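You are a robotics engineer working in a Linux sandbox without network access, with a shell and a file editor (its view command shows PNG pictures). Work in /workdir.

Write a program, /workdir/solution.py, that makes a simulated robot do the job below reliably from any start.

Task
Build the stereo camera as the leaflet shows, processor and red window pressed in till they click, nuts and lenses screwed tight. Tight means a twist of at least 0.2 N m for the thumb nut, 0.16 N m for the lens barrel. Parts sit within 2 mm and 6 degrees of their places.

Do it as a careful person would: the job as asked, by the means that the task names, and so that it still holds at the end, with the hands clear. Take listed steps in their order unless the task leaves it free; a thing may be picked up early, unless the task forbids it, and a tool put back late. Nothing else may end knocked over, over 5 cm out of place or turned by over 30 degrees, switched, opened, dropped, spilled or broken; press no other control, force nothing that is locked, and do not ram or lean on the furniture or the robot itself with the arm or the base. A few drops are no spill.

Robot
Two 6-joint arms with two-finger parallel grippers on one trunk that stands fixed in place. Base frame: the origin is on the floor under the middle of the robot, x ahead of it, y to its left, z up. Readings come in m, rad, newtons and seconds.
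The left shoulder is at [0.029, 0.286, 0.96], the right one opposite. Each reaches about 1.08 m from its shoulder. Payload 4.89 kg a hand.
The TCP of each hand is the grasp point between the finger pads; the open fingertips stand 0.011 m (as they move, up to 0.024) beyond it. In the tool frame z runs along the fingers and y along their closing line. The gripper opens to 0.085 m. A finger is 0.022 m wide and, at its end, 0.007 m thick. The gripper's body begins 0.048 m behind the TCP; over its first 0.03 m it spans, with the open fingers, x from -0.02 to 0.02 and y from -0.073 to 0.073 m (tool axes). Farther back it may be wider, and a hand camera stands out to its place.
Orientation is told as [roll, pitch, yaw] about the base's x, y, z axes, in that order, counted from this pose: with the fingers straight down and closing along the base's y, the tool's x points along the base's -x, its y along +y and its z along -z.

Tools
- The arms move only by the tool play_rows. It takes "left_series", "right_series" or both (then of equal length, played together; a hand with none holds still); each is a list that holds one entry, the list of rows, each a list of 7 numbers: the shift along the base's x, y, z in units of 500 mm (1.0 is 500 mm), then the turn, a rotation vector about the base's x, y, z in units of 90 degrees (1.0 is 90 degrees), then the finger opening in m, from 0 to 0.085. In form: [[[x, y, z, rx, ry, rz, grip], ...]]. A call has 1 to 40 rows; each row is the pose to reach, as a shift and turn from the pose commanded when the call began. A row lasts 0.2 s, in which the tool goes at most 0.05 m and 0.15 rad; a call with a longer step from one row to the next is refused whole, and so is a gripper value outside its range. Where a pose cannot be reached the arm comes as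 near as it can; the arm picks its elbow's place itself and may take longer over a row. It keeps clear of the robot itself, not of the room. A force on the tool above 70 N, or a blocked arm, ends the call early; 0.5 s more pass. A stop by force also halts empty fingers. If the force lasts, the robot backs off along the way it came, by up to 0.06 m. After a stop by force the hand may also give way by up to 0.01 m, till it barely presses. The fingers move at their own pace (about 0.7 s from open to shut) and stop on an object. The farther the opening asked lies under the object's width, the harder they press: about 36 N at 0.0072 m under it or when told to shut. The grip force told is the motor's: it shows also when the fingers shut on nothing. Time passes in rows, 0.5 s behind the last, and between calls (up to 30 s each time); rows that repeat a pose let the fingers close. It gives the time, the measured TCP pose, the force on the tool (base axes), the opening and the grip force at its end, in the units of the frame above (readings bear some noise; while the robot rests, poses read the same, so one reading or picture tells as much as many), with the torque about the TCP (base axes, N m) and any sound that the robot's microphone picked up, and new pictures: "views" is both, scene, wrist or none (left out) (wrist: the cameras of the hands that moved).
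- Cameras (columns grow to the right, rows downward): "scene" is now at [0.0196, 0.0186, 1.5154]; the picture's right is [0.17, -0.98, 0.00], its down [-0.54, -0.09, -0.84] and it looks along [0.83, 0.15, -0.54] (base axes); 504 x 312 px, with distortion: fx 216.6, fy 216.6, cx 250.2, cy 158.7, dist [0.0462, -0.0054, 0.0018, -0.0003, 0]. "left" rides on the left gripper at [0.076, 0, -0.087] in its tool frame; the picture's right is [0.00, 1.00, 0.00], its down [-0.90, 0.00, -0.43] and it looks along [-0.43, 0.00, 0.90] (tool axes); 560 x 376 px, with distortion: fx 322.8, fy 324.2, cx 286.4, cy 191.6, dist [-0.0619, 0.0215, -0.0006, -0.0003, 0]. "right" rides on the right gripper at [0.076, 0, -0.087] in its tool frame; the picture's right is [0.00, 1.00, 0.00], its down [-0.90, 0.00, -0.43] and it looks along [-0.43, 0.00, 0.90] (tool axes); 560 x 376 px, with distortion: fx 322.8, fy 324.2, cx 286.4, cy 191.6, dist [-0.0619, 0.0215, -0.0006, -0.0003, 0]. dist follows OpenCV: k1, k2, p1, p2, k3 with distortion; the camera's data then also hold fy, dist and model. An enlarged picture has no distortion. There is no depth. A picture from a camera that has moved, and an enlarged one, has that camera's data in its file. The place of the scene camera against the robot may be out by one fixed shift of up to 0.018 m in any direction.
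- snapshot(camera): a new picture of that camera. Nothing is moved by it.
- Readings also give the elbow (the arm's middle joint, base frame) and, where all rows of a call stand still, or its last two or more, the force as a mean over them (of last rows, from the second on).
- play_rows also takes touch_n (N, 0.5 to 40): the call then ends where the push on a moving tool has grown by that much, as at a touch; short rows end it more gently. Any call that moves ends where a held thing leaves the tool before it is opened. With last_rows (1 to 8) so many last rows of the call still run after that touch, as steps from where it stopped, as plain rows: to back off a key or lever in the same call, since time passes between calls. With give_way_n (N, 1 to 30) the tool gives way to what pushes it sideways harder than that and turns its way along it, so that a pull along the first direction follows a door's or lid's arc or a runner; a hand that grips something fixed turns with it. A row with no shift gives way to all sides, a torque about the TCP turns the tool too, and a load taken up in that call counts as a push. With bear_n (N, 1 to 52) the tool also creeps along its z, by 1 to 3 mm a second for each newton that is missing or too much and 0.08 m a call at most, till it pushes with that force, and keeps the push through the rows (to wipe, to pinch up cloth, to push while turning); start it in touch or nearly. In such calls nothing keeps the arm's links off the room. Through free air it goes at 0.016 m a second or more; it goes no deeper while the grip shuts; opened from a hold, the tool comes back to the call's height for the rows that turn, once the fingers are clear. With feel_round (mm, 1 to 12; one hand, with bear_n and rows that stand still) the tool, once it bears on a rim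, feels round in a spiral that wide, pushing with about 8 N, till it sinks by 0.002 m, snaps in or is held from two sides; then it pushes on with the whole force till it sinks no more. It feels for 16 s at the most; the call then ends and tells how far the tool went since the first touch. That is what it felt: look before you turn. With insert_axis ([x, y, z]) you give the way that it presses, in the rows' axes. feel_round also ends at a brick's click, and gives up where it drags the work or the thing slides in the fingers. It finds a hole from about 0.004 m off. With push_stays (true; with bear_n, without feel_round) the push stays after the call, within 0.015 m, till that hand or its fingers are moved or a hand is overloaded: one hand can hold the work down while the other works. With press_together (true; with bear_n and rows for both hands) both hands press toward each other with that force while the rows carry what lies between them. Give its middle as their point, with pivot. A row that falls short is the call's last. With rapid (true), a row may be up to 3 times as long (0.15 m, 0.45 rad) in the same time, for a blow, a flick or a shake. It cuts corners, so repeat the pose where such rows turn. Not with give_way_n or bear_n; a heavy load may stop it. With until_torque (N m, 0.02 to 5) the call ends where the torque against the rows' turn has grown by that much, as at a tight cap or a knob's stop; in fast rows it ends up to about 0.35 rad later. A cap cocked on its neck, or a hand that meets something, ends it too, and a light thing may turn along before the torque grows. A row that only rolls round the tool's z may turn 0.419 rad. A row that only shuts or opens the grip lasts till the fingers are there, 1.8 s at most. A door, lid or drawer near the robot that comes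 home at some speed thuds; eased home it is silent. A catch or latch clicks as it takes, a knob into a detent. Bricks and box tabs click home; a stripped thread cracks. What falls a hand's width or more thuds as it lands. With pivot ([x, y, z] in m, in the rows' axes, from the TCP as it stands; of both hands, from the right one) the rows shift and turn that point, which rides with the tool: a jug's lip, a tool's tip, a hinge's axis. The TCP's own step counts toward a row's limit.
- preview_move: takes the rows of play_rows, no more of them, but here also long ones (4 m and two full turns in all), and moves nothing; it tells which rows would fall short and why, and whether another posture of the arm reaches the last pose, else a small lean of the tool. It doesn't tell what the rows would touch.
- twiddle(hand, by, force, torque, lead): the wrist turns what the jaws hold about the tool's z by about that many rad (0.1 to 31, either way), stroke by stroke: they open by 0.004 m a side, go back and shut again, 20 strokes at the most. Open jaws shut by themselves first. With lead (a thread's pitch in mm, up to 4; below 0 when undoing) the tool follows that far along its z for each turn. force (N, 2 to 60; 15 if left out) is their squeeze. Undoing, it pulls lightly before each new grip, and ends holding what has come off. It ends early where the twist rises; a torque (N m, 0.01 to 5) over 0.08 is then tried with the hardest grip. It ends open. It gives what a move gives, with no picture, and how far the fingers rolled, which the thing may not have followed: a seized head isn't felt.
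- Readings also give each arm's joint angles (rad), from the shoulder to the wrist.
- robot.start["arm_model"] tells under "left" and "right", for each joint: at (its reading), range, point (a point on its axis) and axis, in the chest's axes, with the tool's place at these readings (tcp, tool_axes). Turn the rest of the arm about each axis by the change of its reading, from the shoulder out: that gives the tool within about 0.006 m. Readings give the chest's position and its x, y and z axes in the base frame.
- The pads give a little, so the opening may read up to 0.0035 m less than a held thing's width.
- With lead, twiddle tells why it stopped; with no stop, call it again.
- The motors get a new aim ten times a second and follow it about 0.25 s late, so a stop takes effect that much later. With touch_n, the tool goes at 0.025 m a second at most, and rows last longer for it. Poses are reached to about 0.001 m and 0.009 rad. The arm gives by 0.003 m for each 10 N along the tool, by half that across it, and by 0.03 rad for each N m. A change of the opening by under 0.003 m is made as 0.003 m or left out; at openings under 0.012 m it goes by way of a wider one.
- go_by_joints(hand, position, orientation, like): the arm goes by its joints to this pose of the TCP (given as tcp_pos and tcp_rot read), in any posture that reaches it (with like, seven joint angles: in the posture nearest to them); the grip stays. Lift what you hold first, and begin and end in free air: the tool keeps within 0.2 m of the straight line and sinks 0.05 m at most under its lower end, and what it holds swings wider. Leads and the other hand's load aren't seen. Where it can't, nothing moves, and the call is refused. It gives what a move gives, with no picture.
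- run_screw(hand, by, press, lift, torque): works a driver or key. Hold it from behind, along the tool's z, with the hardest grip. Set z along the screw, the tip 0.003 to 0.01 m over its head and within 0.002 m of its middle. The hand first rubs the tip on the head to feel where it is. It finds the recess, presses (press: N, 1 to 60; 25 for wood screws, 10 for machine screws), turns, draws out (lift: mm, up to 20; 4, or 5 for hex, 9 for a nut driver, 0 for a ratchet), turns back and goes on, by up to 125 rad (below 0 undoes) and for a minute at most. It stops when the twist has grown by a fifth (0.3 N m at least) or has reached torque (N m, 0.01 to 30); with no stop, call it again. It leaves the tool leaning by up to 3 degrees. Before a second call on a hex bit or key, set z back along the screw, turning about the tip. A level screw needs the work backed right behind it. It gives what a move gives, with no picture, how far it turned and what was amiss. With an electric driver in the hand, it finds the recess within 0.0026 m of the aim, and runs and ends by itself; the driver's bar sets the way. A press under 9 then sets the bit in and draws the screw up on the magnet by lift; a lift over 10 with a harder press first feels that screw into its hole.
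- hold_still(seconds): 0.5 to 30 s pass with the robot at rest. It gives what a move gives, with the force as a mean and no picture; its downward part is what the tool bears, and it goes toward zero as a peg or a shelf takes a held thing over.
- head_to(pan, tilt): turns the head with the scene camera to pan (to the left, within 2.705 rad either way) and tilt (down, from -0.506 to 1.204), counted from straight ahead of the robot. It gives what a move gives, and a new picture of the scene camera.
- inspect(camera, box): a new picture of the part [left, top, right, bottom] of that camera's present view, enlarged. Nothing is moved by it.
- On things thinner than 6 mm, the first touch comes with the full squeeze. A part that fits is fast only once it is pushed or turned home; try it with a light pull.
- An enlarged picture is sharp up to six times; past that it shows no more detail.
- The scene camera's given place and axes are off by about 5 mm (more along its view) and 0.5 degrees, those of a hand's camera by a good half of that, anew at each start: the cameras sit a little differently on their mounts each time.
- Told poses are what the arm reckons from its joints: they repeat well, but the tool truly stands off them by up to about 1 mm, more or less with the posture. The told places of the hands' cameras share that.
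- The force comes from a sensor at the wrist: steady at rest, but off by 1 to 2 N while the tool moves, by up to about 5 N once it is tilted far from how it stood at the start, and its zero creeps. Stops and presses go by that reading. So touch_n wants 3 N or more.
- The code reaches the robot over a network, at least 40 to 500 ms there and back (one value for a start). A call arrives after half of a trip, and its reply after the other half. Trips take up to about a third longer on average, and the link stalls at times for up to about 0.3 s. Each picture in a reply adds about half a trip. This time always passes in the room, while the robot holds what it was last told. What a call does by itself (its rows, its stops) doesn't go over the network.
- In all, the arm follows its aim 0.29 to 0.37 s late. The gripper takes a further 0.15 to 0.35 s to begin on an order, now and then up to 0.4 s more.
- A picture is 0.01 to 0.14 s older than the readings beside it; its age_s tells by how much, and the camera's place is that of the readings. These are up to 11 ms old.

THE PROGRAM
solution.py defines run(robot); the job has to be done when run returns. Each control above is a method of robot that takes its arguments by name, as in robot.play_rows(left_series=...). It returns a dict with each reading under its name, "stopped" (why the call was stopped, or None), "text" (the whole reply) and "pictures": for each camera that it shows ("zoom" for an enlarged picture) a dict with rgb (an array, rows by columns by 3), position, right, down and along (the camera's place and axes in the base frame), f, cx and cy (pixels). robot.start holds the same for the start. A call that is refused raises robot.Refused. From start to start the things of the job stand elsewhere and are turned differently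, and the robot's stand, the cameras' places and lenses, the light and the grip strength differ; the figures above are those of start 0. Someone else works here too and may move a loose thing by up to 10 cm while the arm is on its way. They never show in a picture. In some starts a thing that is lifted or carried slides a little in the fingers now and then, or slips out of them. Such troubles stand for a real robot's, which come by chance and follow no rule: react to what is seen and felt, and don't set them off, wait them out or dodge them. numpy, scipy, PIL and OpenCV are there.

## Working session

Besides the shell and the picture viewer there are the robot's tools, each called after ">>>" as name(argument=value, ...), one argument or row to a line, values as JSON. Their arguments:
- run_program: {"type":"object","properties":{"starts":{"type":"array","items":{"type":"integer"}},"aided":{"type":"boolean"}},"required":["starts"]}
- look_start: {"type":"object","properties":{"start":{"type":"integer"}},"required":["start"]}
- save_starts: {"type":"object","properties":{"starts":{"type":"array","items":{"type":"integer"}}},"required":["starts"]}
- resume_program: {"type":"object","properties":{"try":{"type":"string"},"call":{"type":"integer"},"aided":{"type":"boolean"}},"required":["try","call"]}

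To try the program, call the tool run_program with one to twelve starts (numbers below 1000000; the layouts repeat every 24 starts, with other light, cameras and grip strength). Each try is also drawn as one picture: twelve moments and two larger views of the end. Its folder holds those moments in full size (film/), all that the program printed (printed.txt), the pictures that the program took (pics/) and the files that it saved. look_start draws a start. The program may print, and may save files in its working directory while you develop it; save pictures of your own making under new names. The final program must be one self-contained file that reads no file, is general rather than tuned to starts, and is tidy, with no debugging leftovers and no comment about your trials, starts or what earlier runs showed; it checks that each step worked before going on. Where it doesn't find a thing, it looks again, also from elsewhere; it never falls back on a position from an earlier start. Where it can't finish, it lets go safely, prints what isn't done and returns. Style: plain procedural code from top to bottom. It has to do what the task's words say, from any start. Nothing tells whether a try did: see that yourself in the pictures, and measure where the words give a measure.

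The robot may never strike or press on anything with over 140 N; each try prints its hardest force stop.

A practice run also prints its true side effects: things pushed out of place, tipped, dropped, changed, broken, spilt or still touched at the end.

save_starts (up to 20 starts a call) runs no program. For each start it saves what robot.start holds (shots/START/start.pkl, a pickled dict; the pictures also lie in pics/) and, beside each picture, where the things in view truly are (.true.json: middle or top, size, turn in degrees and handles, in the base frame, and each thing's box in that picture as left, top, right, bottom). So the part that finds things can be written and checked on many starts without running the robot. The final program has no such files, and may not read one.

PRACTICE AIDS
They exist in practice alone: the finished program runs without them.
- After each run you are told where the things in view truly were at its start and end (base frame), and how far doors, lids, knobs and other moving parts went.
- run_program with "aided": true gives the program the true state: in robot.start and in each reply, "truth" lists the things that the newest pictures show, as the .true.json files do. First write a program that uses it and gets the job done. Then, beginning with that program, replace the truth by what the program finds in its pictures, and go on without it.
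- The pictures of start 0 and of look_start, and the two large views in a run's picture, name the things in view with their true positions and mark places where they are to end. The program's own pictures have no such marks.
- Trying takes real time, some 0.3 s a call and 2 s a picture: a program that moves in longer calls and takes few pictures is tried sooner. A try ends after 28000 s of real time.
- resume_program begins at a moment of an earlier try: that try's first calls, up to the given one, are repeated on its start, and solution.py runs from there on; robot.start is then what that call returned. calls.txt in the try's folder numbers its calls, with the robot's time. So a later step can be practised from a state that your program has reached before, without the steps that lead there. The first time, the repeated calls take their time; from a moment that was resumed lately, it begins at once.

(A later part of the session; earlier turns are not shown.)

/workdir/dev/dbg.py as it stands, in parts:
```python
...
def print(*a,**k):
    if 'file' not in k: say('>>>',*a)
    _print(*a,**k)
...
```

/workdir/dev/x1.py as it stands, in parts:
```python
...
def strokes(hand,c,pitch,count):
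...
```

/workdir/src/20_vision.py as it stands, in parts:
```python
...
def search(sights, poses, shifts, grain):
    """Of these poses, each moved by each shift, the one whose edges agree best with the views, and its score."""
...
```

>>> run_program(
  starts=[120,121,122,123,124,125,126,127,128,129,130,131],
)

```text
start 120: the program ran to its end; ended at 1366 s after 747 calls; force stops 0; side effects: none; picture: runs/054_start120/film.png
truly, at the start (base frame, m): back plate middle [0.843, 0.053, 0.752], turned -71.0 degrees; sensor board middle [0.708, 0.435, 0.747], turned 56.0 degrees; filter cell middle [0.609, 0.216, 0.747], turned 58.0 degrees; sensor board middle [0.803, -0.384, 0.747], turned -23.0 degrees; filter cell middle [0.737, -0.378, 0.747], turned -157.0 degrees; dot projector middle [0.911, -0.151, 0.752], turned -105.0 degrees; front cover middle [0.698, 0.088, 0.757], turned -102.0 degrees; processor module middle [0.805, 0.39, 0.749], turned 160.0 degrees; thumb nut middle [0.827, 0.305, 0.747], turned 25.0 degrees; thumb nut middle [0.701, -0.217, 0.747], turned -169.0 degrees; projector window middle [0.774, -0.156, 0.748], turned 9.0 degrees; lens barrel middle [0.919, 0.302, 0.756], turned -31.0 degrees; lens barrel middle [0.984, -0.024, 0.756], turned 130.0 degrees
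truly, at the end (base frame, m): back plate middle [0.815, 0.08, 0.752], turned -100.0 degrees; front cover middle [0.816, 0.081, 0.767], turned -100.0 degrees; thumb nut middle [0.834, 0.191, 0.762], turned -1.0 degrees; thumb nut middle [0.796, -0.031, 0.762], turned -151.0 degrees; projector window middle [0.813, 0.063, 0.786], turned 60.0 degrees; lens barrel middle [0.806, 0.026, 0.796], turned -36.0 degrees; lens barrel middle [0.825, 0.135, 0.796], turned 157.0 degrees
Setback: the sensor board has slid in the fingers
Setback: the sensor board has slid in the fingers
Setback: the lens barrel slipped out of the fingers
The stereo camera is built.

start 121: the program ran to its end; ended at 1319 s after 616 calls; force stops 0; side effects: none; picture: runs/054_start121/film.png
truly, at the start (base frame, m): back plate middle [0.824, 0.114, 0.752], turned -92.0 degrees; sensor board middle [0.69, 0.43, 0.747], turned 9.0 degrees; filter cell middle [0.728, 0.194, 0.747], turned 159.0 degrees; sensor board middle [0.851, -0.348, 0.747], turned 51.0 degrees; filter cell middle [0.951, 0.18, 0.747], turned -95.0 degrees; front cover middle [0.987, -0.105, 0.757], turned 82.0 degrees; processor module middle [0.879, 0.302, 0.749], turned -22.0 degrees; thumb nut middle [1.026, 0.199, 0.747], turned -89.0 degrees; thumb nut middle [0.738, -0.195, 0.747], turned -108.0 degrees; projector window middle [0.711, -0.121, 0.748], turned -135.0 degrees; lens barrel middle [0.836, 0.474, 0.756], turned -33.0 degrees; lens barrel middle [0.706, 0.07, 0.756], turned 74.0 degrees
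truly, at the end (base frame, m): back plate middle [0.823, 0.114, 0.752], turned -92.0 degrees; front cover middle [0.823, 0.114, 0.767], turned -92.0 degrees; thumb nut middle [0.826, 0.226, 0.762], turned -108.0 degrees; thumb nut middle [0.819, 0.001, 0.762], turned -86.0 degrees; projector window middle [0.823, 0.096, 0.786], turned -180.0 degrees; lens barrel middle [0.825, 0.168, 0.796], turned -41.0 degrees; lens barrel middle [0.821, 0.059, 0.796], turned 80.0 degrees
The stereo camera is built.

start 122: the program ran to its end; ended at 1210 s after 631 calls; force stops 0; side effects: none; picture: runs/054_start122/film.png
truly, at the start (base frame, m): back plate middle [0.776, 0.258, 0.752], turned 79.0 degrees; sensor board middle [0.678, 0.325, 0.747], turned 118.0 degrees; filter cell middle [0.707, 0.445, 0.747], turned 59.0 degrees; sensor board middle [0.647, -0.24, 0.747], turned 7.0 degrees; filter cell middle [0.654, 0.175, 0.747], turned -49.0 degrees; dot projector middle [0.726, -0.173, 0.752], turned -31.0 degrees; front cover middle [0.911, 0.097, 0.757], turned 88.0 degrees; processor module middle [0.857, 0.429, 0.749], turned -100.0 degrees; thumb nut middle [0.911, 0.327, 0.747], turned 56.0 degrees; thumb nut middle [0.762, -0.217, 0.747], turned 82.0 degrees; projector window middle [0.711, -0.001, 0.748], turned -56.0 degrees; lens barrel middle [0.92, 0.434, 0.756], turned -161.0 degrees; lens barrel middle [0.647, 0.048, 0.756], turned -138.0 degrees
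truly, at the end (base frame, m): back plate middle [0.777, 0.257, 0.752], turned 79.0 degrees; front cover middle [0.777, 0.256, 0.767], turned 79.0 degrees; thumb nut middle [0.798, 0.368, 0.762], turned 84.0 degrees; thumb nut middle [0.757, 0.146, 0.762], turned 100.0 degrees; projector window middle [0.781, 0.274, 0.786], turned 25.0 degrees; lens barrel middle [0.767, 0.202, 0.796], turned 180.0 degrees; lens barrel middle [0.788, 0.311, 0.796], turned -118.0 degrees
Setback: the dot projector is not where it was
The stereo camera is built.

start 123: the program ran to its end; ended at 1156 s after 645 calls; force stops 0; side effects: none; picture: runs/054_start123/film.png
truly, at the start (base frame, m): back plate middle [0.795, 0.145, 0.752], turned -90.0 degrees; sensor board middle [0.677, 0.44, 0.747], turned 17.0 degrees; filter cell middle [0.989, 0.306, 0.747], turned -62.0 degrees; sensor board middle [0.691, 0.167, 0.747], turned 3.0 degrees; filter cell middle [0.711, 0.027, 0.747], turned -72.0 degrees; dot projector middle [0.765, -0.109, 0.752], turned -92.0 degrees; front cover middle [0.949, 0.121, 0.757], turned 91.0 degrees; processor module middle [0.859, 0.23, 0.749], turned -12.0 degrees; thumb nut middle [0.763, 0.432, 0.747], turned -146.0 degrees; thumb nut middle [0.679, 0.088, 0.747], turned -37.0 degrees; projector window middle [0.877, -0.073, 0.748], turned -173.0 degrees; lens barrel middle [0.747, 0.506, 0.756], turned 140.0 degrees; lens barrel middle [0.771, -0.179, 0.756], turned 130.0 degrees
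truly, at the end (base frame, m): back plate middle [0.795, 0.146, 0.752], turned -90.0 degrees; front cover middle [0.795, 0.147, 0.767], turned -90.0 degrees; thumb nut middle [0.794, 0.259, 0.762], turned 180.0 degrees; thumb nut middle [0.795, 0.033, 0.762], turned -103.0 degrees; projector window middle [0.795, 0.129, 0.786], turned 141.0 degrees; lens barrel middle [0.795, 0.092, 0.796], turned 116.0 degrees; lens barrel middle [0.795, 0.202, 0.796], turned 147.0 degrees
Setback: the sensor board is not where it was
The stereo camera is built.

start 124: the program ran to its end; ended at 1246 s after 661 calls; force stops 0; side effects: none; picture: runs/054_start124/film.png
truly, at the start (base frame, m): back plate middle [0.798, 0.115, 0.752], turned -96.0 degrees; sensor board middle [0.689, 0.239, 0.747], turned 164.0 degrees; filter cell middle [0.724, 0.182, 0.747], turned 113.0 degrees; sensor board middle [0.658, -0.148, 0.747], turned -152.0 degrees; filter cell middle [0.892, -0.193, 0.747], turned -105.0 degrees; dot projector middle [0.617, 0.035, 0.752], turned -36.0 degrees; front cover middle [0.919, 0.263, 0.757], turned 77.0 degrees; processor module middle [0.632, 0.467, 0.749], turned 15.0 degrees; thumb nut middle [0.737, 0.302, 0.747], turned 31.0 degrees; thumb nut middle [0.737, -0.152, 0.747], turned -162.0 degrees; projector window middle [0.784, -0.105, 0.748], turned 137.0 degrees; lens barrel middle [0.798, 0.306, 0.756], turned 54.0 degrees; lens barrel middle [0.922, 0.01, 0.756], turned 143.0 degrees
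truly, at the end (base frame, m): back plate middle [0.799, 0.114, 0.752], turned -101.0 degrees; front cover middle [0.799, 0.114, 0.767], turned -102.0 degrees; thumb nut middle [0.821, 0.225, 0.762], turned 5.0 degrees; thumb nut middle [0.776, 0.003, 0.762], turned -147.0 degrees; projector window middle [0.795, 0.096, 0.786], turned 22.0 degrees; lens barrel middle [0.788, 0.06, 0.796], turned 48.0 degrees; lens barrel middle [0.81, 0.168, 0.796], turned 153.0 degrees
Setback: the red window has slid in the fingers
The stereo camera is built.

start 125: the program ran to its end; ended at 1277 s after 684 calls; force stops 0; side effects: none; picture: runs/054_start125/film.png
truly, at the start (base frame, m): back plate middle [0.819, 0.032, 0.752], turned 104.0 degrees; sensor board middle [0.775, 0.216, 0.747], turned -73.0 degrees; filter cell middle [0.716, 0.177, 0.747], turned -149.0 degrees; sensor board middle [0.661, 0.078, 0.747], turned -149.0 degrees; filter cell middle [0.698, -0.11, 0.747], turned -167.0 degrees; dot projector middle [0.705, -0.238, 0.752], turned -163.0 degrees; front cover middle [0.951, 0.183, 0.757], turned -102.0 degrees; processor module middle [0.659, 0.164, 0.749], turned 31.0 degrees; thumb nut middle [0.647, 0.236, 0.747], turned -47.0 degrees; thumb nut middle [0.801, -0.259, 0.747], turned -161.0 degrees; projector window middle [0.653, -0.035, 0.748], turned 174.0 degrees; lens barrel middle [0.83, 0.372, 0.756], turned 98.0 degrees; lens barrel middle [0.837, -0.169, 0.756], turned -30.0 degrees
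truly, at the end (base frame, m): back plate middle [0.812, 0.029, 0.752], turned 112.0 degrees; filter cell middle [0.832, -0.021, 0.768], turned -161.0 degrees; front cover middle [0.812, 0.029, 0.767], turned 112.0 degrees; thumb nut middle [0.769, 0.134, 0.762], turned -108.0 degrees; thumb nut middle [0.854, -0.076, 0.762], turned -160.0 degrees; projector window middle [0.806, 0.046, 0.786], turned 151.0 degrees; lens barrel middle [0.792, 0.08, 0.796], turned 91.0 degrees; lens barrel middle [0.833, -0.022, 0.796], turned 130.0 degrees; wooden sleeve middle [0.815, 0.645, 0.808], turned -90.0 degrees
Setback: the processor has slid in the fingers
Setback: the lens barrel slipped out of the fingers
Setback: the lens barrel has slid in the fingers
The stereo camera is built.

start 126: the program ran to its end; ended at 1191 s after 614 calls; force stops 0; side effects: none; picture: runs/054_start126/film.png
truly, at the start (base frame, m): back plate middle [0.783, 0.018, 0.752], turned -88.0 degrees; sensor board middle [0.651, 0.041, 0.747], turned 81.0 degrees; filter cell middle [0.679, -0.034, 0.747], turned 136.0 degrees; sensor board middle [0.905, -0.155, 0.747], turned -176.0 degrees; filter cell middle [0.64, -0.336, 0.747], turned -24.0 degrees; dot projector middle [0.902, -0.247, 0.752], turned 156.0 degrees; front cover middle [0.924, 0.094, 0.757], turned 102.0 degrees; processor module middle [0.661, 0.202, 0.749], turned 20.0 degrees; thumb nut middle [0.783, 0.342, 0.747], turned 54.0 degrees; thumb nut middle [0.683, -0.247, 0.747], turned 68.0 degrees; projector window middle [0.651, -0.156, 0.748], turned 137.0 degrees; lens barrel middle [0.916, 0.267, 0.756], turned -84.0 degrees; lens barrel middle [0.748, -0.192, 0.756], turned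 -23.0 degrees
truly, at the end (base frame, m): back plate middle [0.784, 0.018, 0.752], turned -89.0 degrees; front cover middle [0.784, 0.018, 0.767], turned -89.0 degrees; thumb nut middle [0.781, 0.131, 0.762], turned 37.0 degrees; thumb nut middle [0.786, -0.095, 0.762], turned 47.0 degrees; projector window middle [0.784, 0.0, 0.786], turned -161.0 degrees; lens barrel middle [0.782, 0.073, 0.796], turned -96.0 degrees; lens barrel middle [0.785, -0.037, 0.796], turned -16.0 degrees
The stereo camera is built.

start 127: the program ran to its end; ended at 1073 s after 618 calls; force stops 0; side effects: none; picture: runs/054_start127/film.png
truly, at the start (base frame, m): back plate middle [0.728, 0.208, 0.752], turned -179.0 degrees; sensor board middle [0.738, 0.369, 0.747], turned -111.0 degrees; filter cell middle [0.74, 0.109, 0.747], turned 162.0 degrees; sensor board middle [0.698, -0.272, 0.747], turned 66.0 degrees; filter cell middle [0.646, 0.06, 0.747], turned -109.0 degrees; dot projector middle [0.713, -0.116, 0.752], turned -82.0 degrees; front cover middle [0.915, 0.145, 0.757], turned -90.0 degrees; processor module middle [0.864, 0.31, 0.749], turned 118.0 degrees; thumb nut middle [0.79, 0.045, 0.747], turned 95.0 degrees; thumb nut middle [0.853, 0.099, 0.747], turned -170.0 degrees; projector window middle [0.781, -0.162, 0.748], turned 100.0 degrees; lens barrel middle [1.018, 0.104, 0.756], turned 47.0 degrees; lens barrel middle [0.926, -0.053, 0.756], turned -30.0 degrees
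truly, at the end (base frame, m): back plate middle [0.725, 0.213, 0.752], turned -174.0 degrees; front cover middle [0.725, 0.213, 0.767], turned -174.0 degrees; thumb nut middle [0.612, 0.2, 0.762], turned 80.0 degrees; thumb nut middle [0.837, 0.225, 0.762], turned 179.0 degrees; projector window middle [0.707, 0.211, 0.786], turned 106.0 degrees; lens barrel middle [0.67, 0.206, 0.796], turned 60.0 degrees; lens barrel middle [0.779, 0.219, 0.796], turned -17.0 degrees
The stereo camera is built.

start 128: the program ran to its end; ended at 1182 s after 610 calls; force stops 0; side effects: none; picture: runs/054_start128/film.png
truly, at the start (base frame, m): back plate middle [0.792, 0.059, 0.752], turned 88.0 degrees; sensor board middle [0.796, 0.304, 0.747], turned 91.0 degrees; filter cell middle [0.782, 0.248, 0.747], turned -80.0 degrees; sensor board middle [0.712, 0.049, 0.747], turned -76.0 degrees; filter cell middle [0.932, -0.123, 0.747], turned 160.0 degrees; dot projector middle [0.761, -0.114, 0.752], turned -24.0 degrees; front cover middle [0.965, 0.091, 0.757], turned -69.0 degrees; processor module middle [0.897, 0.279, 0.749], turned 116.0 degrees; thumb nut middle [0.86, 0.164, 0.747], turned 69.0 degrees; thumb nut middle [0.873, -0.124, 0.747], turned -145.0 degrees; projector window middle [0.817, -0.293, 0.748], turned 47.0 degrees; lens barrel middle [0.77, 0.415, 0.756], turned 31.0 degrees; lens barrel middle [0.714, -0.063, 0.756], turned 150.0 degrees; wooden sleeve middle [0.865, 0.695, 0.808], turned -90.0 degrees
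truly, at the end (base frame, m): back plate middle [0.783, 0.059, 0.752], turned 82.0 degrees; filter cell middle [0.775, 0.004, 0.768], turned 152.0 degrees; front cover middle [0.782, 0.059, 0.767], turned 82.0 degrees; thumb nut middle [0.798, 0.171, 0.762], turned 37.0 degrees; thumb nut middle [0.767, -0.053, 0.762], turned -125.0 degrees; projector window middle [0.785, 0.077, 0.786], turned 115.0 degrees; lens barrel middle [0.79, 0.114, 0.796], turned 0.0 degrees; lens barrel middle [0.775, 0.005, 0.796], turned 164.0 degrees
The stereo camera is built.

start 129: the program ran to its end; ended at 1207 s after 606 calls; force stops 0; side effects: none; picture: runs/054_start129/film.png
truly, at the start (base frame, m): back plate middle [0.741, 0.107, 0.752], turned 108.0 degrees; sensor board middle [0.658, 0.349, 0.747], turned 149.0 degrees; filter cell middle [0.707, -0.108, 0.747], turned 146.0 degrees; sensor board middle [0.716, -0.256, 0.747], turned 27.0 degrees; filter cell middle [0.762, -0.065, 0.747], turned 15.0 degrees; dot projector middle [0.687, -0.168, 0.752], turned -116.0 degrees; front cover middle [0.943, 0.31, 0.757], turned -71.0 degrees; processor module middle [0.799, 0.437, 0.749], turned 163.0 degrees; thumb nut middle [0.744, 0.393, 0.747], turned -108.0 degrees; thumb nut middle [0.634, 0.072, 0.747], turned 158.0 degrees; projector window middle [0.853, -0.178, 0.748], turned 58.0 degrees; lens barrel middle [0.727, 0.298, 0.756], turned 163.0 degrees; lens barrel middle [0.964, 0.127, 0.756], turned 47.0 degrees
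truly, at the end (base frame, m): back plate middle [0.739, 0.107, 0.752], turned 103.0 degrees; front cover middle [0.739, 0.107, 0.767], turned 104.0 degrees; thumb nut middle [0.765, -0.003, 0.762], turned -171.0 degrees; thumb nut middle [0.713, 0.217, 0.762], turned 83.0 degrees; projector window middle [0.735, 0.125, 0.786], turned 131.0 degrees; lens barrel middle [0.726, 0.161, 0.796], turned 153.0 degrees; lens barrel middle [0.752, 0.054, 0.796], turned 51.0 degrees
The stereo camera is built.

start 130: the program ran to its end; ended at 1586 s after 705 calls; force stops 0; side effects: none; picture: runs/054_start130/film.png
truly, at the start (base frame, m): back plate middle [0.815, 0.171, 0.752], turned -79.0 degrees; sensor board middle [0.634, 0.364, 0.747], turned 169.0 degrees; filter cell middle [0.928, 0.246, 0.747], turned -26.0 degrees; sensor board middle [0.919, -0.203, 0.747], turned -161.0 degrees; filter cell middle [0.642, 0.025, 0.747], turned 67.0 degrees; dot projector middle [0.762, -0.289, 0.752], turned -68.0 degrees; front cover middle [0.996, -0.021, 0.757], turned 92.0 degrees; processor module middle [0.685, 0.128, 0.749], turned 140.0 degrees; thumb nut middle [0.932, 0.161, 0.747], turned -136.0 degrees; thumb nut middle [0.793, -0.135, 0.747], turned -124.0 degrees; projector window middle [0.914, 0.018, 0.748], turned 9.0 degrees; lens barrel middle [0.795, 0.458, 0.756], turned -75.0 degrees; lens barrel middle [0.772, -0.01, 0.756], turned 162.0 degrees
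truly, at the end (base frame, m): back plate middle [0.814, 0.173, 0.752], turned -79.0 degrees; front cover middle [0.813, 0.174, 0.767], turned -79.0 degrees; thumb nut middle [0.835, 0.062, 0.762], turned 167.0 degrees; thumb nut middle [0.792, 0.284, 0.762], turned -174.0 degrees; projector window middle [0.817, 0.156, 0.786], turned -40.0 degrees; lens barrel middle [0.824, 0.12, 0.796], turned -87.0 degrees; lens barrel middle [0.803, 0.228, 0.796], turned 179.0 degrees
The stereo camera is built.

start 131: the program ran to its end; ended at 1064 s after 587 calls; force stops 0; side effects: none; picture: runs/054_start131/film.png
truly, at the start (base frame, m): back plate middle [0.817, 0.009, 0.752], turned 95.0 degrees; sensor board middle [0.648, 0.089, 0.747], turned 161.0 degrees; filter cell middle [0.632, 0.245, 0.747], turned 123.0 degrees; sensor board middle [0.807, -0.234, 0.747], turned 165.0 degrees; filter cell middle [0.639, -0.307, 0.747], turned 171.0 degrees; dot projector middle [0.637, -0.382, 0.752], turned -58.0 degrees; front cover middle [0.916, -0.102, 0.757], turned -89.0 degrees; processor module middle [0.718, 0.299, 0.749], turned -140.0 degrees; thumb nut middle [0.773, 0.249, 0.747], turned -78.0 degrees; thumb nut middle [0.743, -0.066, 0.747], turned 20.0 degrees; projector window middle [1.013, -0.117, 0.748], turned -94.0 degrees; lens barrel middle [0.855, 0.218, 0.756], turned 178.0 degrees; lens barrel middle [0.788, -0.432, 0.756], turned 107.0 degrees
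truly, at the end (base frame, m): back plate middle [0.817, 0.008, 0.752], turned 94.0 degrees; filter cell middle [0.821, -0.046, 0.768], turned -171.0 degrees; front cover middle [0.817, 0.008, 0.767], turned 94.0 degrees; thumb nut middle [0.809, 0.121, 0.762], turned -154.0 degrees; thumb nut middle [0.825, -0.105, 0.762], turned -8.0 degrees; projector window middle [0.816, 0.026, 0.786], turned -29.0 degrees; lens barrel middle [0.814, 0.063, 0.796], turned 172.0 degrees; lens barrel middle [0.821, -0.047, 0.796], turned 147.0 degrees; wooden sleeve middle [0.815, 0.645, 0.808], turned -90.0 degrees
The stereo camera is built.
```

```bash
cd /workdir; cat > dev/margins.py <<'E'
import glob,re,sys,numpy as np
for r in sorted(sum((glob.glob('runs/%s_*'%a) for a in sys.argv[1:]),[])):
    L=open(r+'/trace.txt').read().splitlines(); out=[]; step=None; lows=[]; tries={}; strokes={}; cal=[]; found=''; offs=[]; conf=False; bears={}
    for i,l in enumerate(L):
        m=re.search(r'=== step (\d+) (\w+)',l)
        if m: step=m[2][:4]+m[1]
        m=re.search(r'calibrate (\w)\w+ ([\d.]+)',l)
        if m: cal.append(m[1]+m[2][-2:])
        m=re.search(r'found (\d+)',l)
        if m: found=m[1]
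        m=re.search(r'see (\d+) (\w+) share ([\d.]+) n (\d+) d \[(.*?)\] \[(.*?)\]',l)
        if m:
            if float(m[3])<0.68: lows.append('%s:%s%s#%s'%(step,m[2][:4],m[3][1:],m[1]))
            last=m
        if "confirm (" in l: conf=True
        if conf and '   truth' in l:
            conf=False; d=np.array(last[5].split(),float)
            if np.linalg.norm(d)>1.0: offs.append('%s:%.1f'%(step,np.linalg.norm(d)))
        if "'until_torque': 0.1}" in l: strokes[step]=strokes.get(step,0)+1
        if "{'bear_n': 5}" in l: tries[step]=tries.get(step,0)+1
        m=re.search(r"\{'bear_n': (32|45)\}",l)
        if m: bears[step]=m[1]
    print(r[5:],' '.join(cal),'found',found,'| low',' '.join(lows),'| off',' '.join(offs),'| stuck',tries,'| press',bears,'| strokes',list(strokes.values()))
E
python3 dev/margins.py 054
```

```text
054_start120 l98 r00 found 13 | low  | off  | stuck {} | press {} | strokes [8, 7, 5, 5]
054_start121 l00 r00 found 13 | low  | off  | stuck {} | press {} | strokes [8, 7, 5, 5]
054_start122 l93 l00 r00 found 13 | low proj1:proj.00#22 | off  | stuck {} | press {} | strokes [8, 7, 5, 5]
054_start123 l95 l00 r00 found 13 | low boar2:boar.00#32 | off  | stuck {} | press {} | strokes [7, 7, 5, 5]
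054_start124 l00 r00 found 13 | low  | off  | stuck {} | press {} | strokes [7, 7, 5, 5]
054_start125 l00 r97 found 13 | low lens11:cove.40#137 | off  | stuck {'proj1': 1} | press {} | strokes [7, 8, 5, 5]
054_start126 l98 r97 found 13 | low  | off  | stuck {} | press {} | strokes [8, 7, 5, 5]
054_start127 l98 r00 found 13 | low  | off  | stuck {} | press {} | strokes [7, 8, 5, 5]
054_start128 l98 r00 found 13 | low  | off  | stuck {} | press {} | strokes [7, 7, 5, 5]
054_start129 l92 l99 r99 found 13 | low  | off  | stuck {'proj1': 1, 'filt4': 1} | press {} | strokes [8, 7, 5, 5]
054_start130 l00 r00 found 13 | low  | off  | stuck {'proj1': 1} | press {} | strokes [7, 7, 5, 5]
054_start131 l98 r98 found 13 | low  | off  | stuck {} | press {} | strokes [7, 7, 5, 5]
```

>>> run_program(
  starts=[132,133,134,135,136,137,138,139,140,141,142,143],
)

```text
start 132: the program ran to its end; ended at 1403 s after 756 calls; force stops 0; side effects: none; picture: runs/055_start132/film.png
truly, at the start (base frame, m): back plate middle [0.772, 0.184, 0.752], turned 55.0 degrees; sensor board middle [0.708, 0.447, 0.747], turned -69.0 degrees; filter cell middle [0.85, 0.475, 0.747], turned 154.0 degrees; sensor board middle [0.792, -0.132, 0.747], turned 114.0 degrees; filter cell middle [0.615, 0.359, 0.747], turned 68.0 degrees; dot projector middle [0.754, -0.063, 0.752], turned 2.0 degrees; front cover middle [0.929, 0.207, 0.757], turned 94.0 degrees; processor module middle [0.662, 0.372, 0.749], turned 142.0 degrees; thumb nut middle [0.633, 0.282, 0.747], turned 151.0 degrees; thumb nut middle [0.932, -0.071, 0.747], turned 140.0 degrees; projector window middle [1.006, -0.147, 0.748], turned -109.0 degrees; lens barrel middle [0.771, 0.365, 0.756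], turned -55.0 degrees; lens barrel middle [0.852, 0.013, 0.756], turned 126.0 degrees
truly, at the end (base frame, m): back plate middle [0.774, 0.183, 0.752], turned 50.0 degrees; front cover middle [0.774, 0.183, 0.767], turned 50.0 degrees; thumb nut middle [0.847, 0.269, 0.762], turned 171.0 degrees; thumb nut middle [0.702, 0.096, 0.762], turned 142.0 degrees; projector window middle [0.786, 0.196, 0.786], turned -60.0 degrees; lens barrel middle [0.809, 0.225, 0.796], turned -89.0 degrees; lens barrel middle [0.739, 0.14, 0.796], turned 120.0 degrees
Setback: the processor slipped out of the fingers
Setback: the sensor board has slid in the fingers
Setback: the sensor board has slid in the fingers
Setback: the sensor board is not where it was
Setback: the thumb nut has slid in the fingers
Setback: the lens barrel slipped out of the fingers
The stereo camera is built.

start 133: the program ran to its end; ended at 1817 s after 780 calls; force stops 0; side effects: none; picture: runs/055_start133/film.png
truly, at the start (base frame, m): back plate middle [0.814, 0.065, 0.752], turned -86.0 degrees; sensor board middle [0.795, 0.325, 0.747], turned -179.0 degrees; filter cell middle [0.763, 0.422, 0.747], turned 75.0 degrees; sensor board middle [0.707, -0.21, 0.747], turned -63.0 degrees; filter cell middle [0.81, -0.131, 0.747], turned 50.0 degrees; dot projector middle [0.927, -0.261, 0.752], turned -89.0 degrees; front cover middle [0.916, 0.139, 0.757], turned -83.0 degrees; processor module middle [0.711, 0.105, 0.749], turned 108.0 degrees; thumb nut middle [0.759, 0.247, 0.747], turned -145.0 degrees; thumb nut middle [0.887, -0.046, 0.747], turned 20.0 degrees; projector window middle [0.992, -0.18, 0.748], turned 108.0 degrees; lens barrel middle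 [0.976, -0.101, 0.756], turned 164.0 degrees; lens barrel middle [0.866, -0.279, 0.756], turned -127.0 degrees
truly, at the end (base frame, m): back plate middle [0.714, -0.169, 0.752], turned -34.0 degrees; filter cell middle [0.669, -0.138, 0.768], turned 106.0 degrees; front cover middle [0.715, -0.169, 0.767], turned -34.0 degrees; processor module middle [0.699, -0.159, 0.762], turned 146.0 degrees; thumb nut middle [0.808, -0.232, 0.762], turned -169.0 degrees; thumb nut middle [0.621, -0.107, 0.762], turned 13.0 degrees; lens barrel middle [0.72, 0.0, 0.756], turned 174.0 degrees; lens barrel middle [0.76, -0.2, 0.796], turned -54.0 degrees
Setback: the filter cell slipped out of the fingers
Setback: the front cover slipped out of the fingers
Setback: the lens barrel does not sit right
Setback: the lens barrel slipped out of the fingers
Setback: the front cover is not where it was
Setback: the lens barrel slipped out of the fingers
Setback: the front cover is not where it was
Setback: the front cover is not where it was
Setback: the lens barrel slipped out of the fingers
Setback: the front cover is not where it was
Not done: lens barrel, lens barrel

start 134: the program ran to its end; ended at 1368 s after 679 calls; force stops 0; side effects: none; picture: runs/055_start134/film.png
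truly, at the start (base frame, m): back plate middle [0.862, 0.236, 0.752], turned 38.0 degrees; sensor board middle [1.043, 0.22, 0.747], turned 123.0 degrees; filter cell middle [0.655, 0.281, 0.747], turned -180.0 degrees; sensor board middle [0.687, 0.06, 0.747], turned 134.0 degrees; filter cell middle [0.717, 0.191, 0.747], turned -141.0 degrees; front cover middle [0.876, 0.079, 0.757], turned 33.0 degrees; processor module middle [0.902, 0.483, 0.749], turned -96.0 degrees; thumb nut middle [0.935, 0.397, 0.747], turned -179.0 degrees; thumb nut middle [0.763, -0.104, 0.747], turned 16.0 degrees; projector window middle [0.602, 0.158, 0.748], turned 64.0 degrees; lens barrel middle [0.808, 0.344, 0.756], turned 158.0 degrees; lens barrel middle [0.455, -0.073, 0.756], turned -145.0 degrees
truly, at the end (base frame, m): back plate middle [0.819, 0.217, 0.752], turned 34.0 degrees; front cover middle [0.819, 0.216, 0.767], turned 34.0 degrees; thumb nut middle [0.913, 0.28, 0.762], turned 150.0 degrees; thumb nut middle [0.725, 0.154, 0.762], turned 47.0 degrees; projector window middle [0.834, 0.226, 0.786], turned 98.0 degrees; lens barrel middle [0.865, 0.247, 0.796], turned 139.0 degrees; lens barrel middle [0.773, 0.186, 0.796], turned -136.0 degrees
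Setback: the dot projector slipped out of the fingers
Setback: the sensor board has slid in the fingers
Setback: the front cover has slid in the fingers
Setback: the lens barrel has slid in the fingers
The stereo camera is built.

start 135: the program ran to its end; ended at 1083 s after 590 calls; force stops 0; side effects: none; picture: runs/055_start135/film.png
truly, at the start (base frame, m): back plate middle [0.89, -0.144, 0.752], turned -1.0 degrees; sensor board middle [0.823, 0.153, 0.747], turned 138.0 degrees; filter cell middle [0.7, 0.08, 0.747], turned -157.0 degrees; sensor board middle [0.78, 0.037, 0.747], turned 3.0 degrees; filter cell middle [0.818, -0.068, 0.747], turned -118.0 degrees; dot projector middle [0.776, -0.054, 0.752], turned 176.0 degrees; front cover middle [0.92, 0.209, 0.757], turned -84.0 degrees; processor module middle [0.717, 0.246, 0.749], turned 109.0 degrees; thumb nut middle [0.77, 0.375, 0.747], turned -65.0 degrees; thumb nut middle [0.695, -0.322, 0.747], turned -57.0 degrees; projector window middle [0.815, -0.253, 0.748], turned -135.0 degrees; lens barrel middle [0.807, 0.444, 0.756], turned -69.0 degrees; lens barrel middle [0.654, -0.155, 0.756], turned 73.0 degrees
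truly, at the end (base frame, m): back plate middle [0.781, -0.136, 0.752], turned -38.0 degrees; front cover middle [0.781, -0.137, 0.767], turned -38.0 degrees; thumb nut middle [0.692, -0.067, 0.762], turned -122.0 degrees; thumb nut middle [0.87, -0.205, 0.762], turned -86.0 degrees; projector window middle [0.795, -0.148, 0.786], turned -158.0 degrees; lens barrel middle [0.738, -0.104, 0.796], turned -101.0 degrees; lens barrel middle [0.825, -0.171, 0.796], turned 51.0 degrees
The stereo camera is built.

start 136: the program ran to its end; ended at 1384 s after 688 calls; force stops 0; side effects: none; picture: runs/055_start136/film.png
truly, at the start (base frame, m): back plate middle [0.835, 0.16, 0.752], turned -87.0 degrees; sensor board middle [0.999, 0.298, 0.747], turned -13.0 degrees; filter cell middle [0.633, 0.117, 0.747], turned -174.0 degrees; sensor board middle [0.755, 0.065, 0.747], turned -153.0 degrees; filter cell middle [0.736, -0.017, 0.747], turned 97.0 degrees; dot projector middle [0.702, 0.049, 0.752], turned -61.0 degrees; front cover middle [0.915, 0.145, 0.757], turned -90.0 degrees; processor module middle [0.815, 0.341, 0.749], turned -62.0 degrees; thumb nut middle [0.756, 0.128, 0.747], turned 68.0 degrees; thumb nut middle [0.648, -0.046, 0.747], turned 36.0 degrees; projector window middle [0.764, 0.195, 0.748], turned 78.0 degrees; lens barrel middle [0.979, 0.219, 0.756], turned 14.0 degrees; lens barrel middle [0.889, -0.157, 0.756], turned -138.0 degrees
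truly, at the end (base frame, m): back plate middle [0.833, 0.162, 0.752], turned -89.0 degrees; front cover middle [0.834, 0.162, 0.767], turned -89.0 degrees; thumb nut middle [0.831, 0.275, 0.762], turned 66.0 degrees; thumb nut middle [0.835, 0.049, 0.762], turned -17.0 degrees; projector window middle [0.834, 0.144, 0.786], turned 19.0 degrees; lens barrel middle [0.835, 0.107, 0.796], turned 6.0 degrees; lens barrel middle [0.833, 0.217, 0.796], turned -130.0 degrees
Setback: the processor has slid in the fingers
The stereo camera is built.

start 137: the program ran to its end; ended at 1478 s after 776 calls; force stops 0; side effects: none; picture: runs/055_start137/film.png
truly, at the start (base frame, m): back plate middle [0.764, 0.121, 0.752], turned -94.0 degrees; sensor board middle [0.96, 0.233, 0.747], turned 88.0 degrees; filter cell middle [0.689, 0.255, 0.747], turned 116.0 degrees; sensor board middle [0.684, -0.108, 0.747], turned 102.0 degrees; filter cell middle [0.85, -0.148, 0.747], turned 125.0 degrees; dot projector middle [0.767, -0.138, 0.752], turned -125.0 degrees; front cover middle [0.865, 0.162, 0.757], turned -97.0 degrees; processor module middle [0.763, 0.341, 0.749], turned 48.0 degrees; thumb nut middle [0.819, 0.361, 0.747], turned 3.0 degrees; thumb nut middle [0.944, 0.14, 0.747], turned 141.0 degrees; projector window middle [0.803, -0.195, 0.748], turned -115.0 degrees; lens barrel middle [0.691, 0.346, 0.756], turned 30.0 degrees; lens barrel middle [0.658, 0.106, 0.756], turned -134.0 degrees
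truly, at the end (base frame, m): back plate middle [0.765, 0.122, 0.752], turned -95.0 degrees; front cover middle [0.765, 0.121, 0.767], turned -96.0 degrees; thumb nut middle [0.754, 0.009, 0.762], turned -82.0 degrees; thumb nut middle [0.776, 0.234, 0.762], turned 130.0 degrees; projector window middle [0.763, 0.103, 0.786], turned -132.0 degrees; lens barrel middle [0.77, 0.176, 0.796], turned 30.0 degrees; lens barrel middle [0.759, 0.067, 0.796], turned -134.0 degrees
Setback: the dot projector slipped out of the fingers
Setback: the sensor board slipped out of the fingers
Setback: the front cover has slid in the fingers
Setback: the front cover slipped out of the fingers
Setback: the thumb nut slipped out of the fingers
Setback: the red window slipped out of the fingers
The stereo camera is built.

start 138: the program ran to its end; ended at 1360 s after 634 calls; force stops 0; side effects: none; picture: runs/055_start138/film.png
truly, at the start (base frame, m): back plate middle [0.806, 0.006, 0.752], turned 91.0 degrees; sensor board middle [0.667, 0.11, 0.747], turned 135.0 degrees; filter cell middle [0.856, 0.33, 0.747], turned 18.0 degrees; sensor board middle [0.854, -0.178, 0.747], turned -109.0 degrees; filter cell middle [0.841, -0.384, 0.747], turned -14.0 degrees; front cover middle [0.936, 0.093, 0.757], turned 64.0 degrees; processor module middle [0.715, 0.337, 0.749], turned -169.0 degrees; thumb nut middle [0.788, 0.184, 0.747], turned 92.0 degrees; thumb nut middle [0.735, -0.253, 0.747], turned -94.0 degrees; projector window middle [0.706, -0.44, 0.748], turned -26.0 degrees; lens barrel middle [0.713, 0.227, 0.756], turned -20.0 degrees; lens barrel middle [0.786, -0.256, 0.756], turned -180.0 degrees
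truly, at the end (base frame, m): back plate middle [0.806, 0.005, 0.752], turned 91.0 degrees; filter cell middle [0.807, -0.05, 0.768], turned 3.0 degrees; front cover middle [0.806, 0.005, 0.767], turned 91.0 degrees; thumb nut middle [0.804, 0.118, 0.762], turned 24.0 degrees; thumb nut middle [0.807, -0.108, 0.762], turned -108.0 degrees; projector window middle [0.806, 0.023, 0.787], turned 65.0 degrees; lens barrel middle [0.805, 0.06, 0.796], turned -29.0 degrees; lens barrel middle [0.806, -0.05, 0.796], turned -156.0 degrees; wooden sleeve middle [0.815, 0.645, 0.808], turned -90.0 degrees
The stereo camera is built.

start 139: the program ran to its end; ended at 1466 s after 667 calls; force stops 0; side effects: none; picture: runs/055_start139/film.png
truly, at the start (base frame, m): back plate middle [0.832, 0.089, 0.752], turned -89.0 degrees; sensor board middle [0.808, 0.283, 0.747], turned -163.0 degrees; filter cell middle [0.66, 0.17, 0.747], turned -178.0 degrees; sensor board middle [0.756, -0.245, 0.747], turned 143.0 degrees; dot projector middle [0.713, -0.042, 0.752], turned 166.0 degrees; front cover middle [0.932, 0.152, 0.757], turned -92.0 degrees; processor module middle [0.705, 0.393, 0.749], turned -142.0 degrees; thumb nut middle [0.837, 0.433, 0.747], turned -45.0 degrees; thumb nut middle [0.685, 0.111, 0.747], turned 117.0 degrees; projector window middle [0.95, -0.211, 0.748], turned -119.0 degrees; lens barrel middle [0.646, 0.424, 0.756], turned 68.0 degrees; lens barrel middle [0.786, -0.099, 0.756], turned 10.0 degrees
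truly, at the end (base frame, m): back plate middle [0.829, 0.088, 0.752], turned -93.0 degrees; front cover middle [0.829, 0.088, 0.767], turned -93.0 degrees; thumb nut middle [0.835, 0.201, 0.762], turned -80.0 degrees; thumb nut middle [0.823, -0.024, 0.762], turned 124.0 degrees; projector window middle [0.828, 0.07, 0.786], turned -167.0 degrees; lens barrel middle [0.826, 0.033, 0.796], turned 37.0 degrees; lens barrel middle [0.832, 0.143, 0.796], turned 28.0 degrees
Setback: the front cover has slid in the fingers
Setback: the lens barrel slipped out of the fingers
The stereo camera is built.

start 140: the program ran to its end; ended at 1234 s after 660 calls; force stops 0; side effects: none; picture: runs/055_start140/film.png
truly, at the start (base frame, m): back plate middle [0.784, -0.062, 0.752], turned 92.0 degrees; sensor board middle [0.671, -0.066, 0.747], turned -134.0 degrees; filter cell middle [0.998, 0.197, 0.747], turned -41.0 degrees; sensor board middle [0.835, -0.262, 0.747], turned 149.0 degrees; filter cell middle [0.718, 0.014, 0.747], turned 16.0 degrees; dot projector middle [0.812, -0.404, 0.752], turned 59.0 degrees; front cover middle [0.911, 0.07, 0.757], turned -92.0 degrees; processor module middle [0.713, 0.233, 0.749], turned 134.0 degrees; thumb nut middle [0.863, 0.389, 0.747], turned -162.0 degrees; thumb nut middle [0.661, -0.142, 0.747], turned 70.0 degrees; projector window middle [0.664, -0.212, 0.748], turned 59.0 degrees; lens barrel middle [0.682, 0.418, 0.756], turned 34.0 degrees; lens barrel middle [0.866, -0.118, 0.756], turned 51.0 degrees
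truly, at the end (base frame, m): back plate middle [0.784, -0.06, 0.752], turned 90.0 degrees; filter cell middle [0.784, -0.114, 0.768], turned -56.0 degrees; front cover middle [0.784, -0.06, 0.767], turned 90.0 degrees; thumb nut middle [0.784, -0.173, 0.762], turned -149.0 degrees; thumb nut middle [0.783, 0.053, 0.762], turned 15.0 degrees; projector window middle [0.783, -0.042, 0.786], turned 120.0 degrees; lens barrel middle [0.783, -0.005, 0.796], turned 10.0 degrees; lens barrel middle [0.784, -0.115, 0.796], turned 57.0 degrees
The stereo camera is built.

start 141: the program ran to its end; ended at 1273 s after 584 calls; force stops 0; side effects: none; picture: runs/055_start141/film.png
truly, at the start (base frame, m): back plate middle [0.795, 0.045, 0.752], turned -90.0 degrees; sensor board middle [0.85, 0.24, 0.747], turned -21.0 degrees; filter cell middle [0.709, -0.063, 0.747], turned 110.0 degrees; sensor board middle [0.688, 0.031, 0.747], turned -179.0 degrees; filter cell middle [0.714, 0.185, 0.747], turned 158.0 degrees; dot projector middle [0.737, 0.084, 0.752], turned -47.0 degrees; front cover middle [0.925, -0.114, 0.757], turned -108.0 degrees; processor module middle [0.647, -0.042, 0.749], turned 89.0 degrees; thumb nut middle [0.841, 0.375, 0.747], turned 73.0 degrees; thumb nut middle [0.702, -0.16, 0.747], turned -133.0 degrees; projector window middle [0.74, -0.221, 0.748], turned -173.0 degrees; lens barrel middle [0.931, 0.06, 0.756], turned -151.0 degrees; lens barrel middle [0.732, -0.374, 0.756], turned 132.0 degrees
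truly, at the end (base frame, m): back plate middle [0.781, 0.043, 0.752], turned -89.0 degrees; front cover middle [0.781, 0.043, 0.767], turned -89.0 degrees; thumb nut middle [0.78, 0.156, 0.762], turned 56.0 degrees; thumb nut middle [0.782, -0.07, 0.762], turned -106.0 degrees; projector window middle [0.782, 0.025, 0.786], turned -113.0 degrees; lens barrel middle [0.781, 0.098, 0.796], turned -160.0 degrees; lens barrel middle [0.782, -0.012, 0.796], turned 152.0 degrees
The stereo camera is built.

start 142: the program ran to its end; ended at 1392 s after 648 calls; force stops 0; side effects: none; picture: runs/055_start142/film.png
truly, at the start (base frame, m): back plate middle [0.795, 0.004, 0.752], turned -89.0 degrees; sensor board middle [0.74, 0.362, 0.747], turned 25.0 degrees; filter cell middle [0.733, 0.19, 0.747], turned 138.0 degrees; sensor board middle [0.891, -0.145, 0.747], turned 77.0 degrees; filter cell middle [0.647, 0.181, 0.747], turned 82.0 degrees; dot projector middle [0.885, -0.201, 0.752], turned -161.0 degrees; front cover middle [0.899, 0.062, 0.757], turned 86.0 degrees; processor module middle [0.822, 0.35, 0.749], turned -28.0 degrees; thumb nut middle [1.004, 0.087, 0.747], turned 22.0 degrees; thumb nut middle [0.975, -0.104, 0.747], turned -179.0 degrees; projector window middle [0.833, -0.359, 0.748], turned -168.0 degrees; lens barrel middle [0.724, 0.092, 0.756], turned -35.0 degrees; lens barrel middle [0.698, -0.132, 0.756], turned -149.0 degrees
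truly, at the end (base frame, m): back plate middle [0.796, 0.002, 0.752], turned -91.0 degrees; front cover middle [0.796, 0.002, 0.767], turned -91.0 degrees; thumb nut middle [0.798, 0.115, 0.762], turned -39.0 degrees; thumb nut middle [0.794, -0.111, 0.762], turned -159.0 degrees; projector window middle [0.796, -0.016, 0.786], turned -94.0 degrees; lens barrel middle [0.797, 0.057, 0.796], turned -29.0 degrees; lens barrel middle [0.796, -0.053, 0.796], turned -144.0 degrees; wooden sleeve middle [0.815, 0.645, 0.808], turned -90.0 degrees
The stereo camera is built.

start 143: the program ran to its end; ended at 1414 s after 742 calls; force stops 0; side effects: none; picture: runs/055_start143/film.png
truly, at the start (base frame, m): back plate middle [0.847, 0.175, 0.752], turned -107.0 degrees; sensor board middle [0.653, 0.348, 0.747], turned 108.0 degrees; filter cell middle [0.682, 0.217, 0.747], turned 73.0 degrees; sensor board middle [0.686, -0.003, 0.747], turned -52.0 degrees; filter cell middle [0.883, -0.125, 0.747], turned 129.0 degrees; dot projector middle [0.626, -0.053, 0.752], turned -143.0 degrees; front cover middle [0.96, 0.078, 0.757], turned -89.0 degrees; processor module middle [0.955, 0.246, 0.749], turned -67.0 degrees; thumb nut middle [0.968, 0.356, 0.747], turned 62.0 degrees; thumb nut middle [0.635, 0.211, 0.747], turned -68.0 degrees; projector window middle [0.686, 0.079, 0.748], turned 30.0 degrees; lens barrel middle [0.736, 0.415, 0.756], turned -144.0 degrees; lens barrel middle [0.932, -0.112, 0.756], turned 89.0 degrees
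truly, at the end (base frame, m): back plate middle [0.85, 0.174, 0.752], turned -112.0 degrees; front cover middle [0.85, 0.174, 0.767], turned -112.0 degrees; thumb nut middle [0.891, 0.279, 0.762], turned 82.0 degrees; thumb nut middle [0.808, 0.069, 0.762], turned -97.0 degrees; projector window middle [0.843, 0.157, 0.786], turned 98.0 degrees; lens barrel middle [0.829, 0.123, 0.796], turned -158.0 degrees; lens barrel middle [0.87, 0.225, 0.796], turned 105.0 degrees
Setback: the dot projector slipped out of the fingers
Setback: the sensor board slipped out of the fingers
The stereo camera is built.
```

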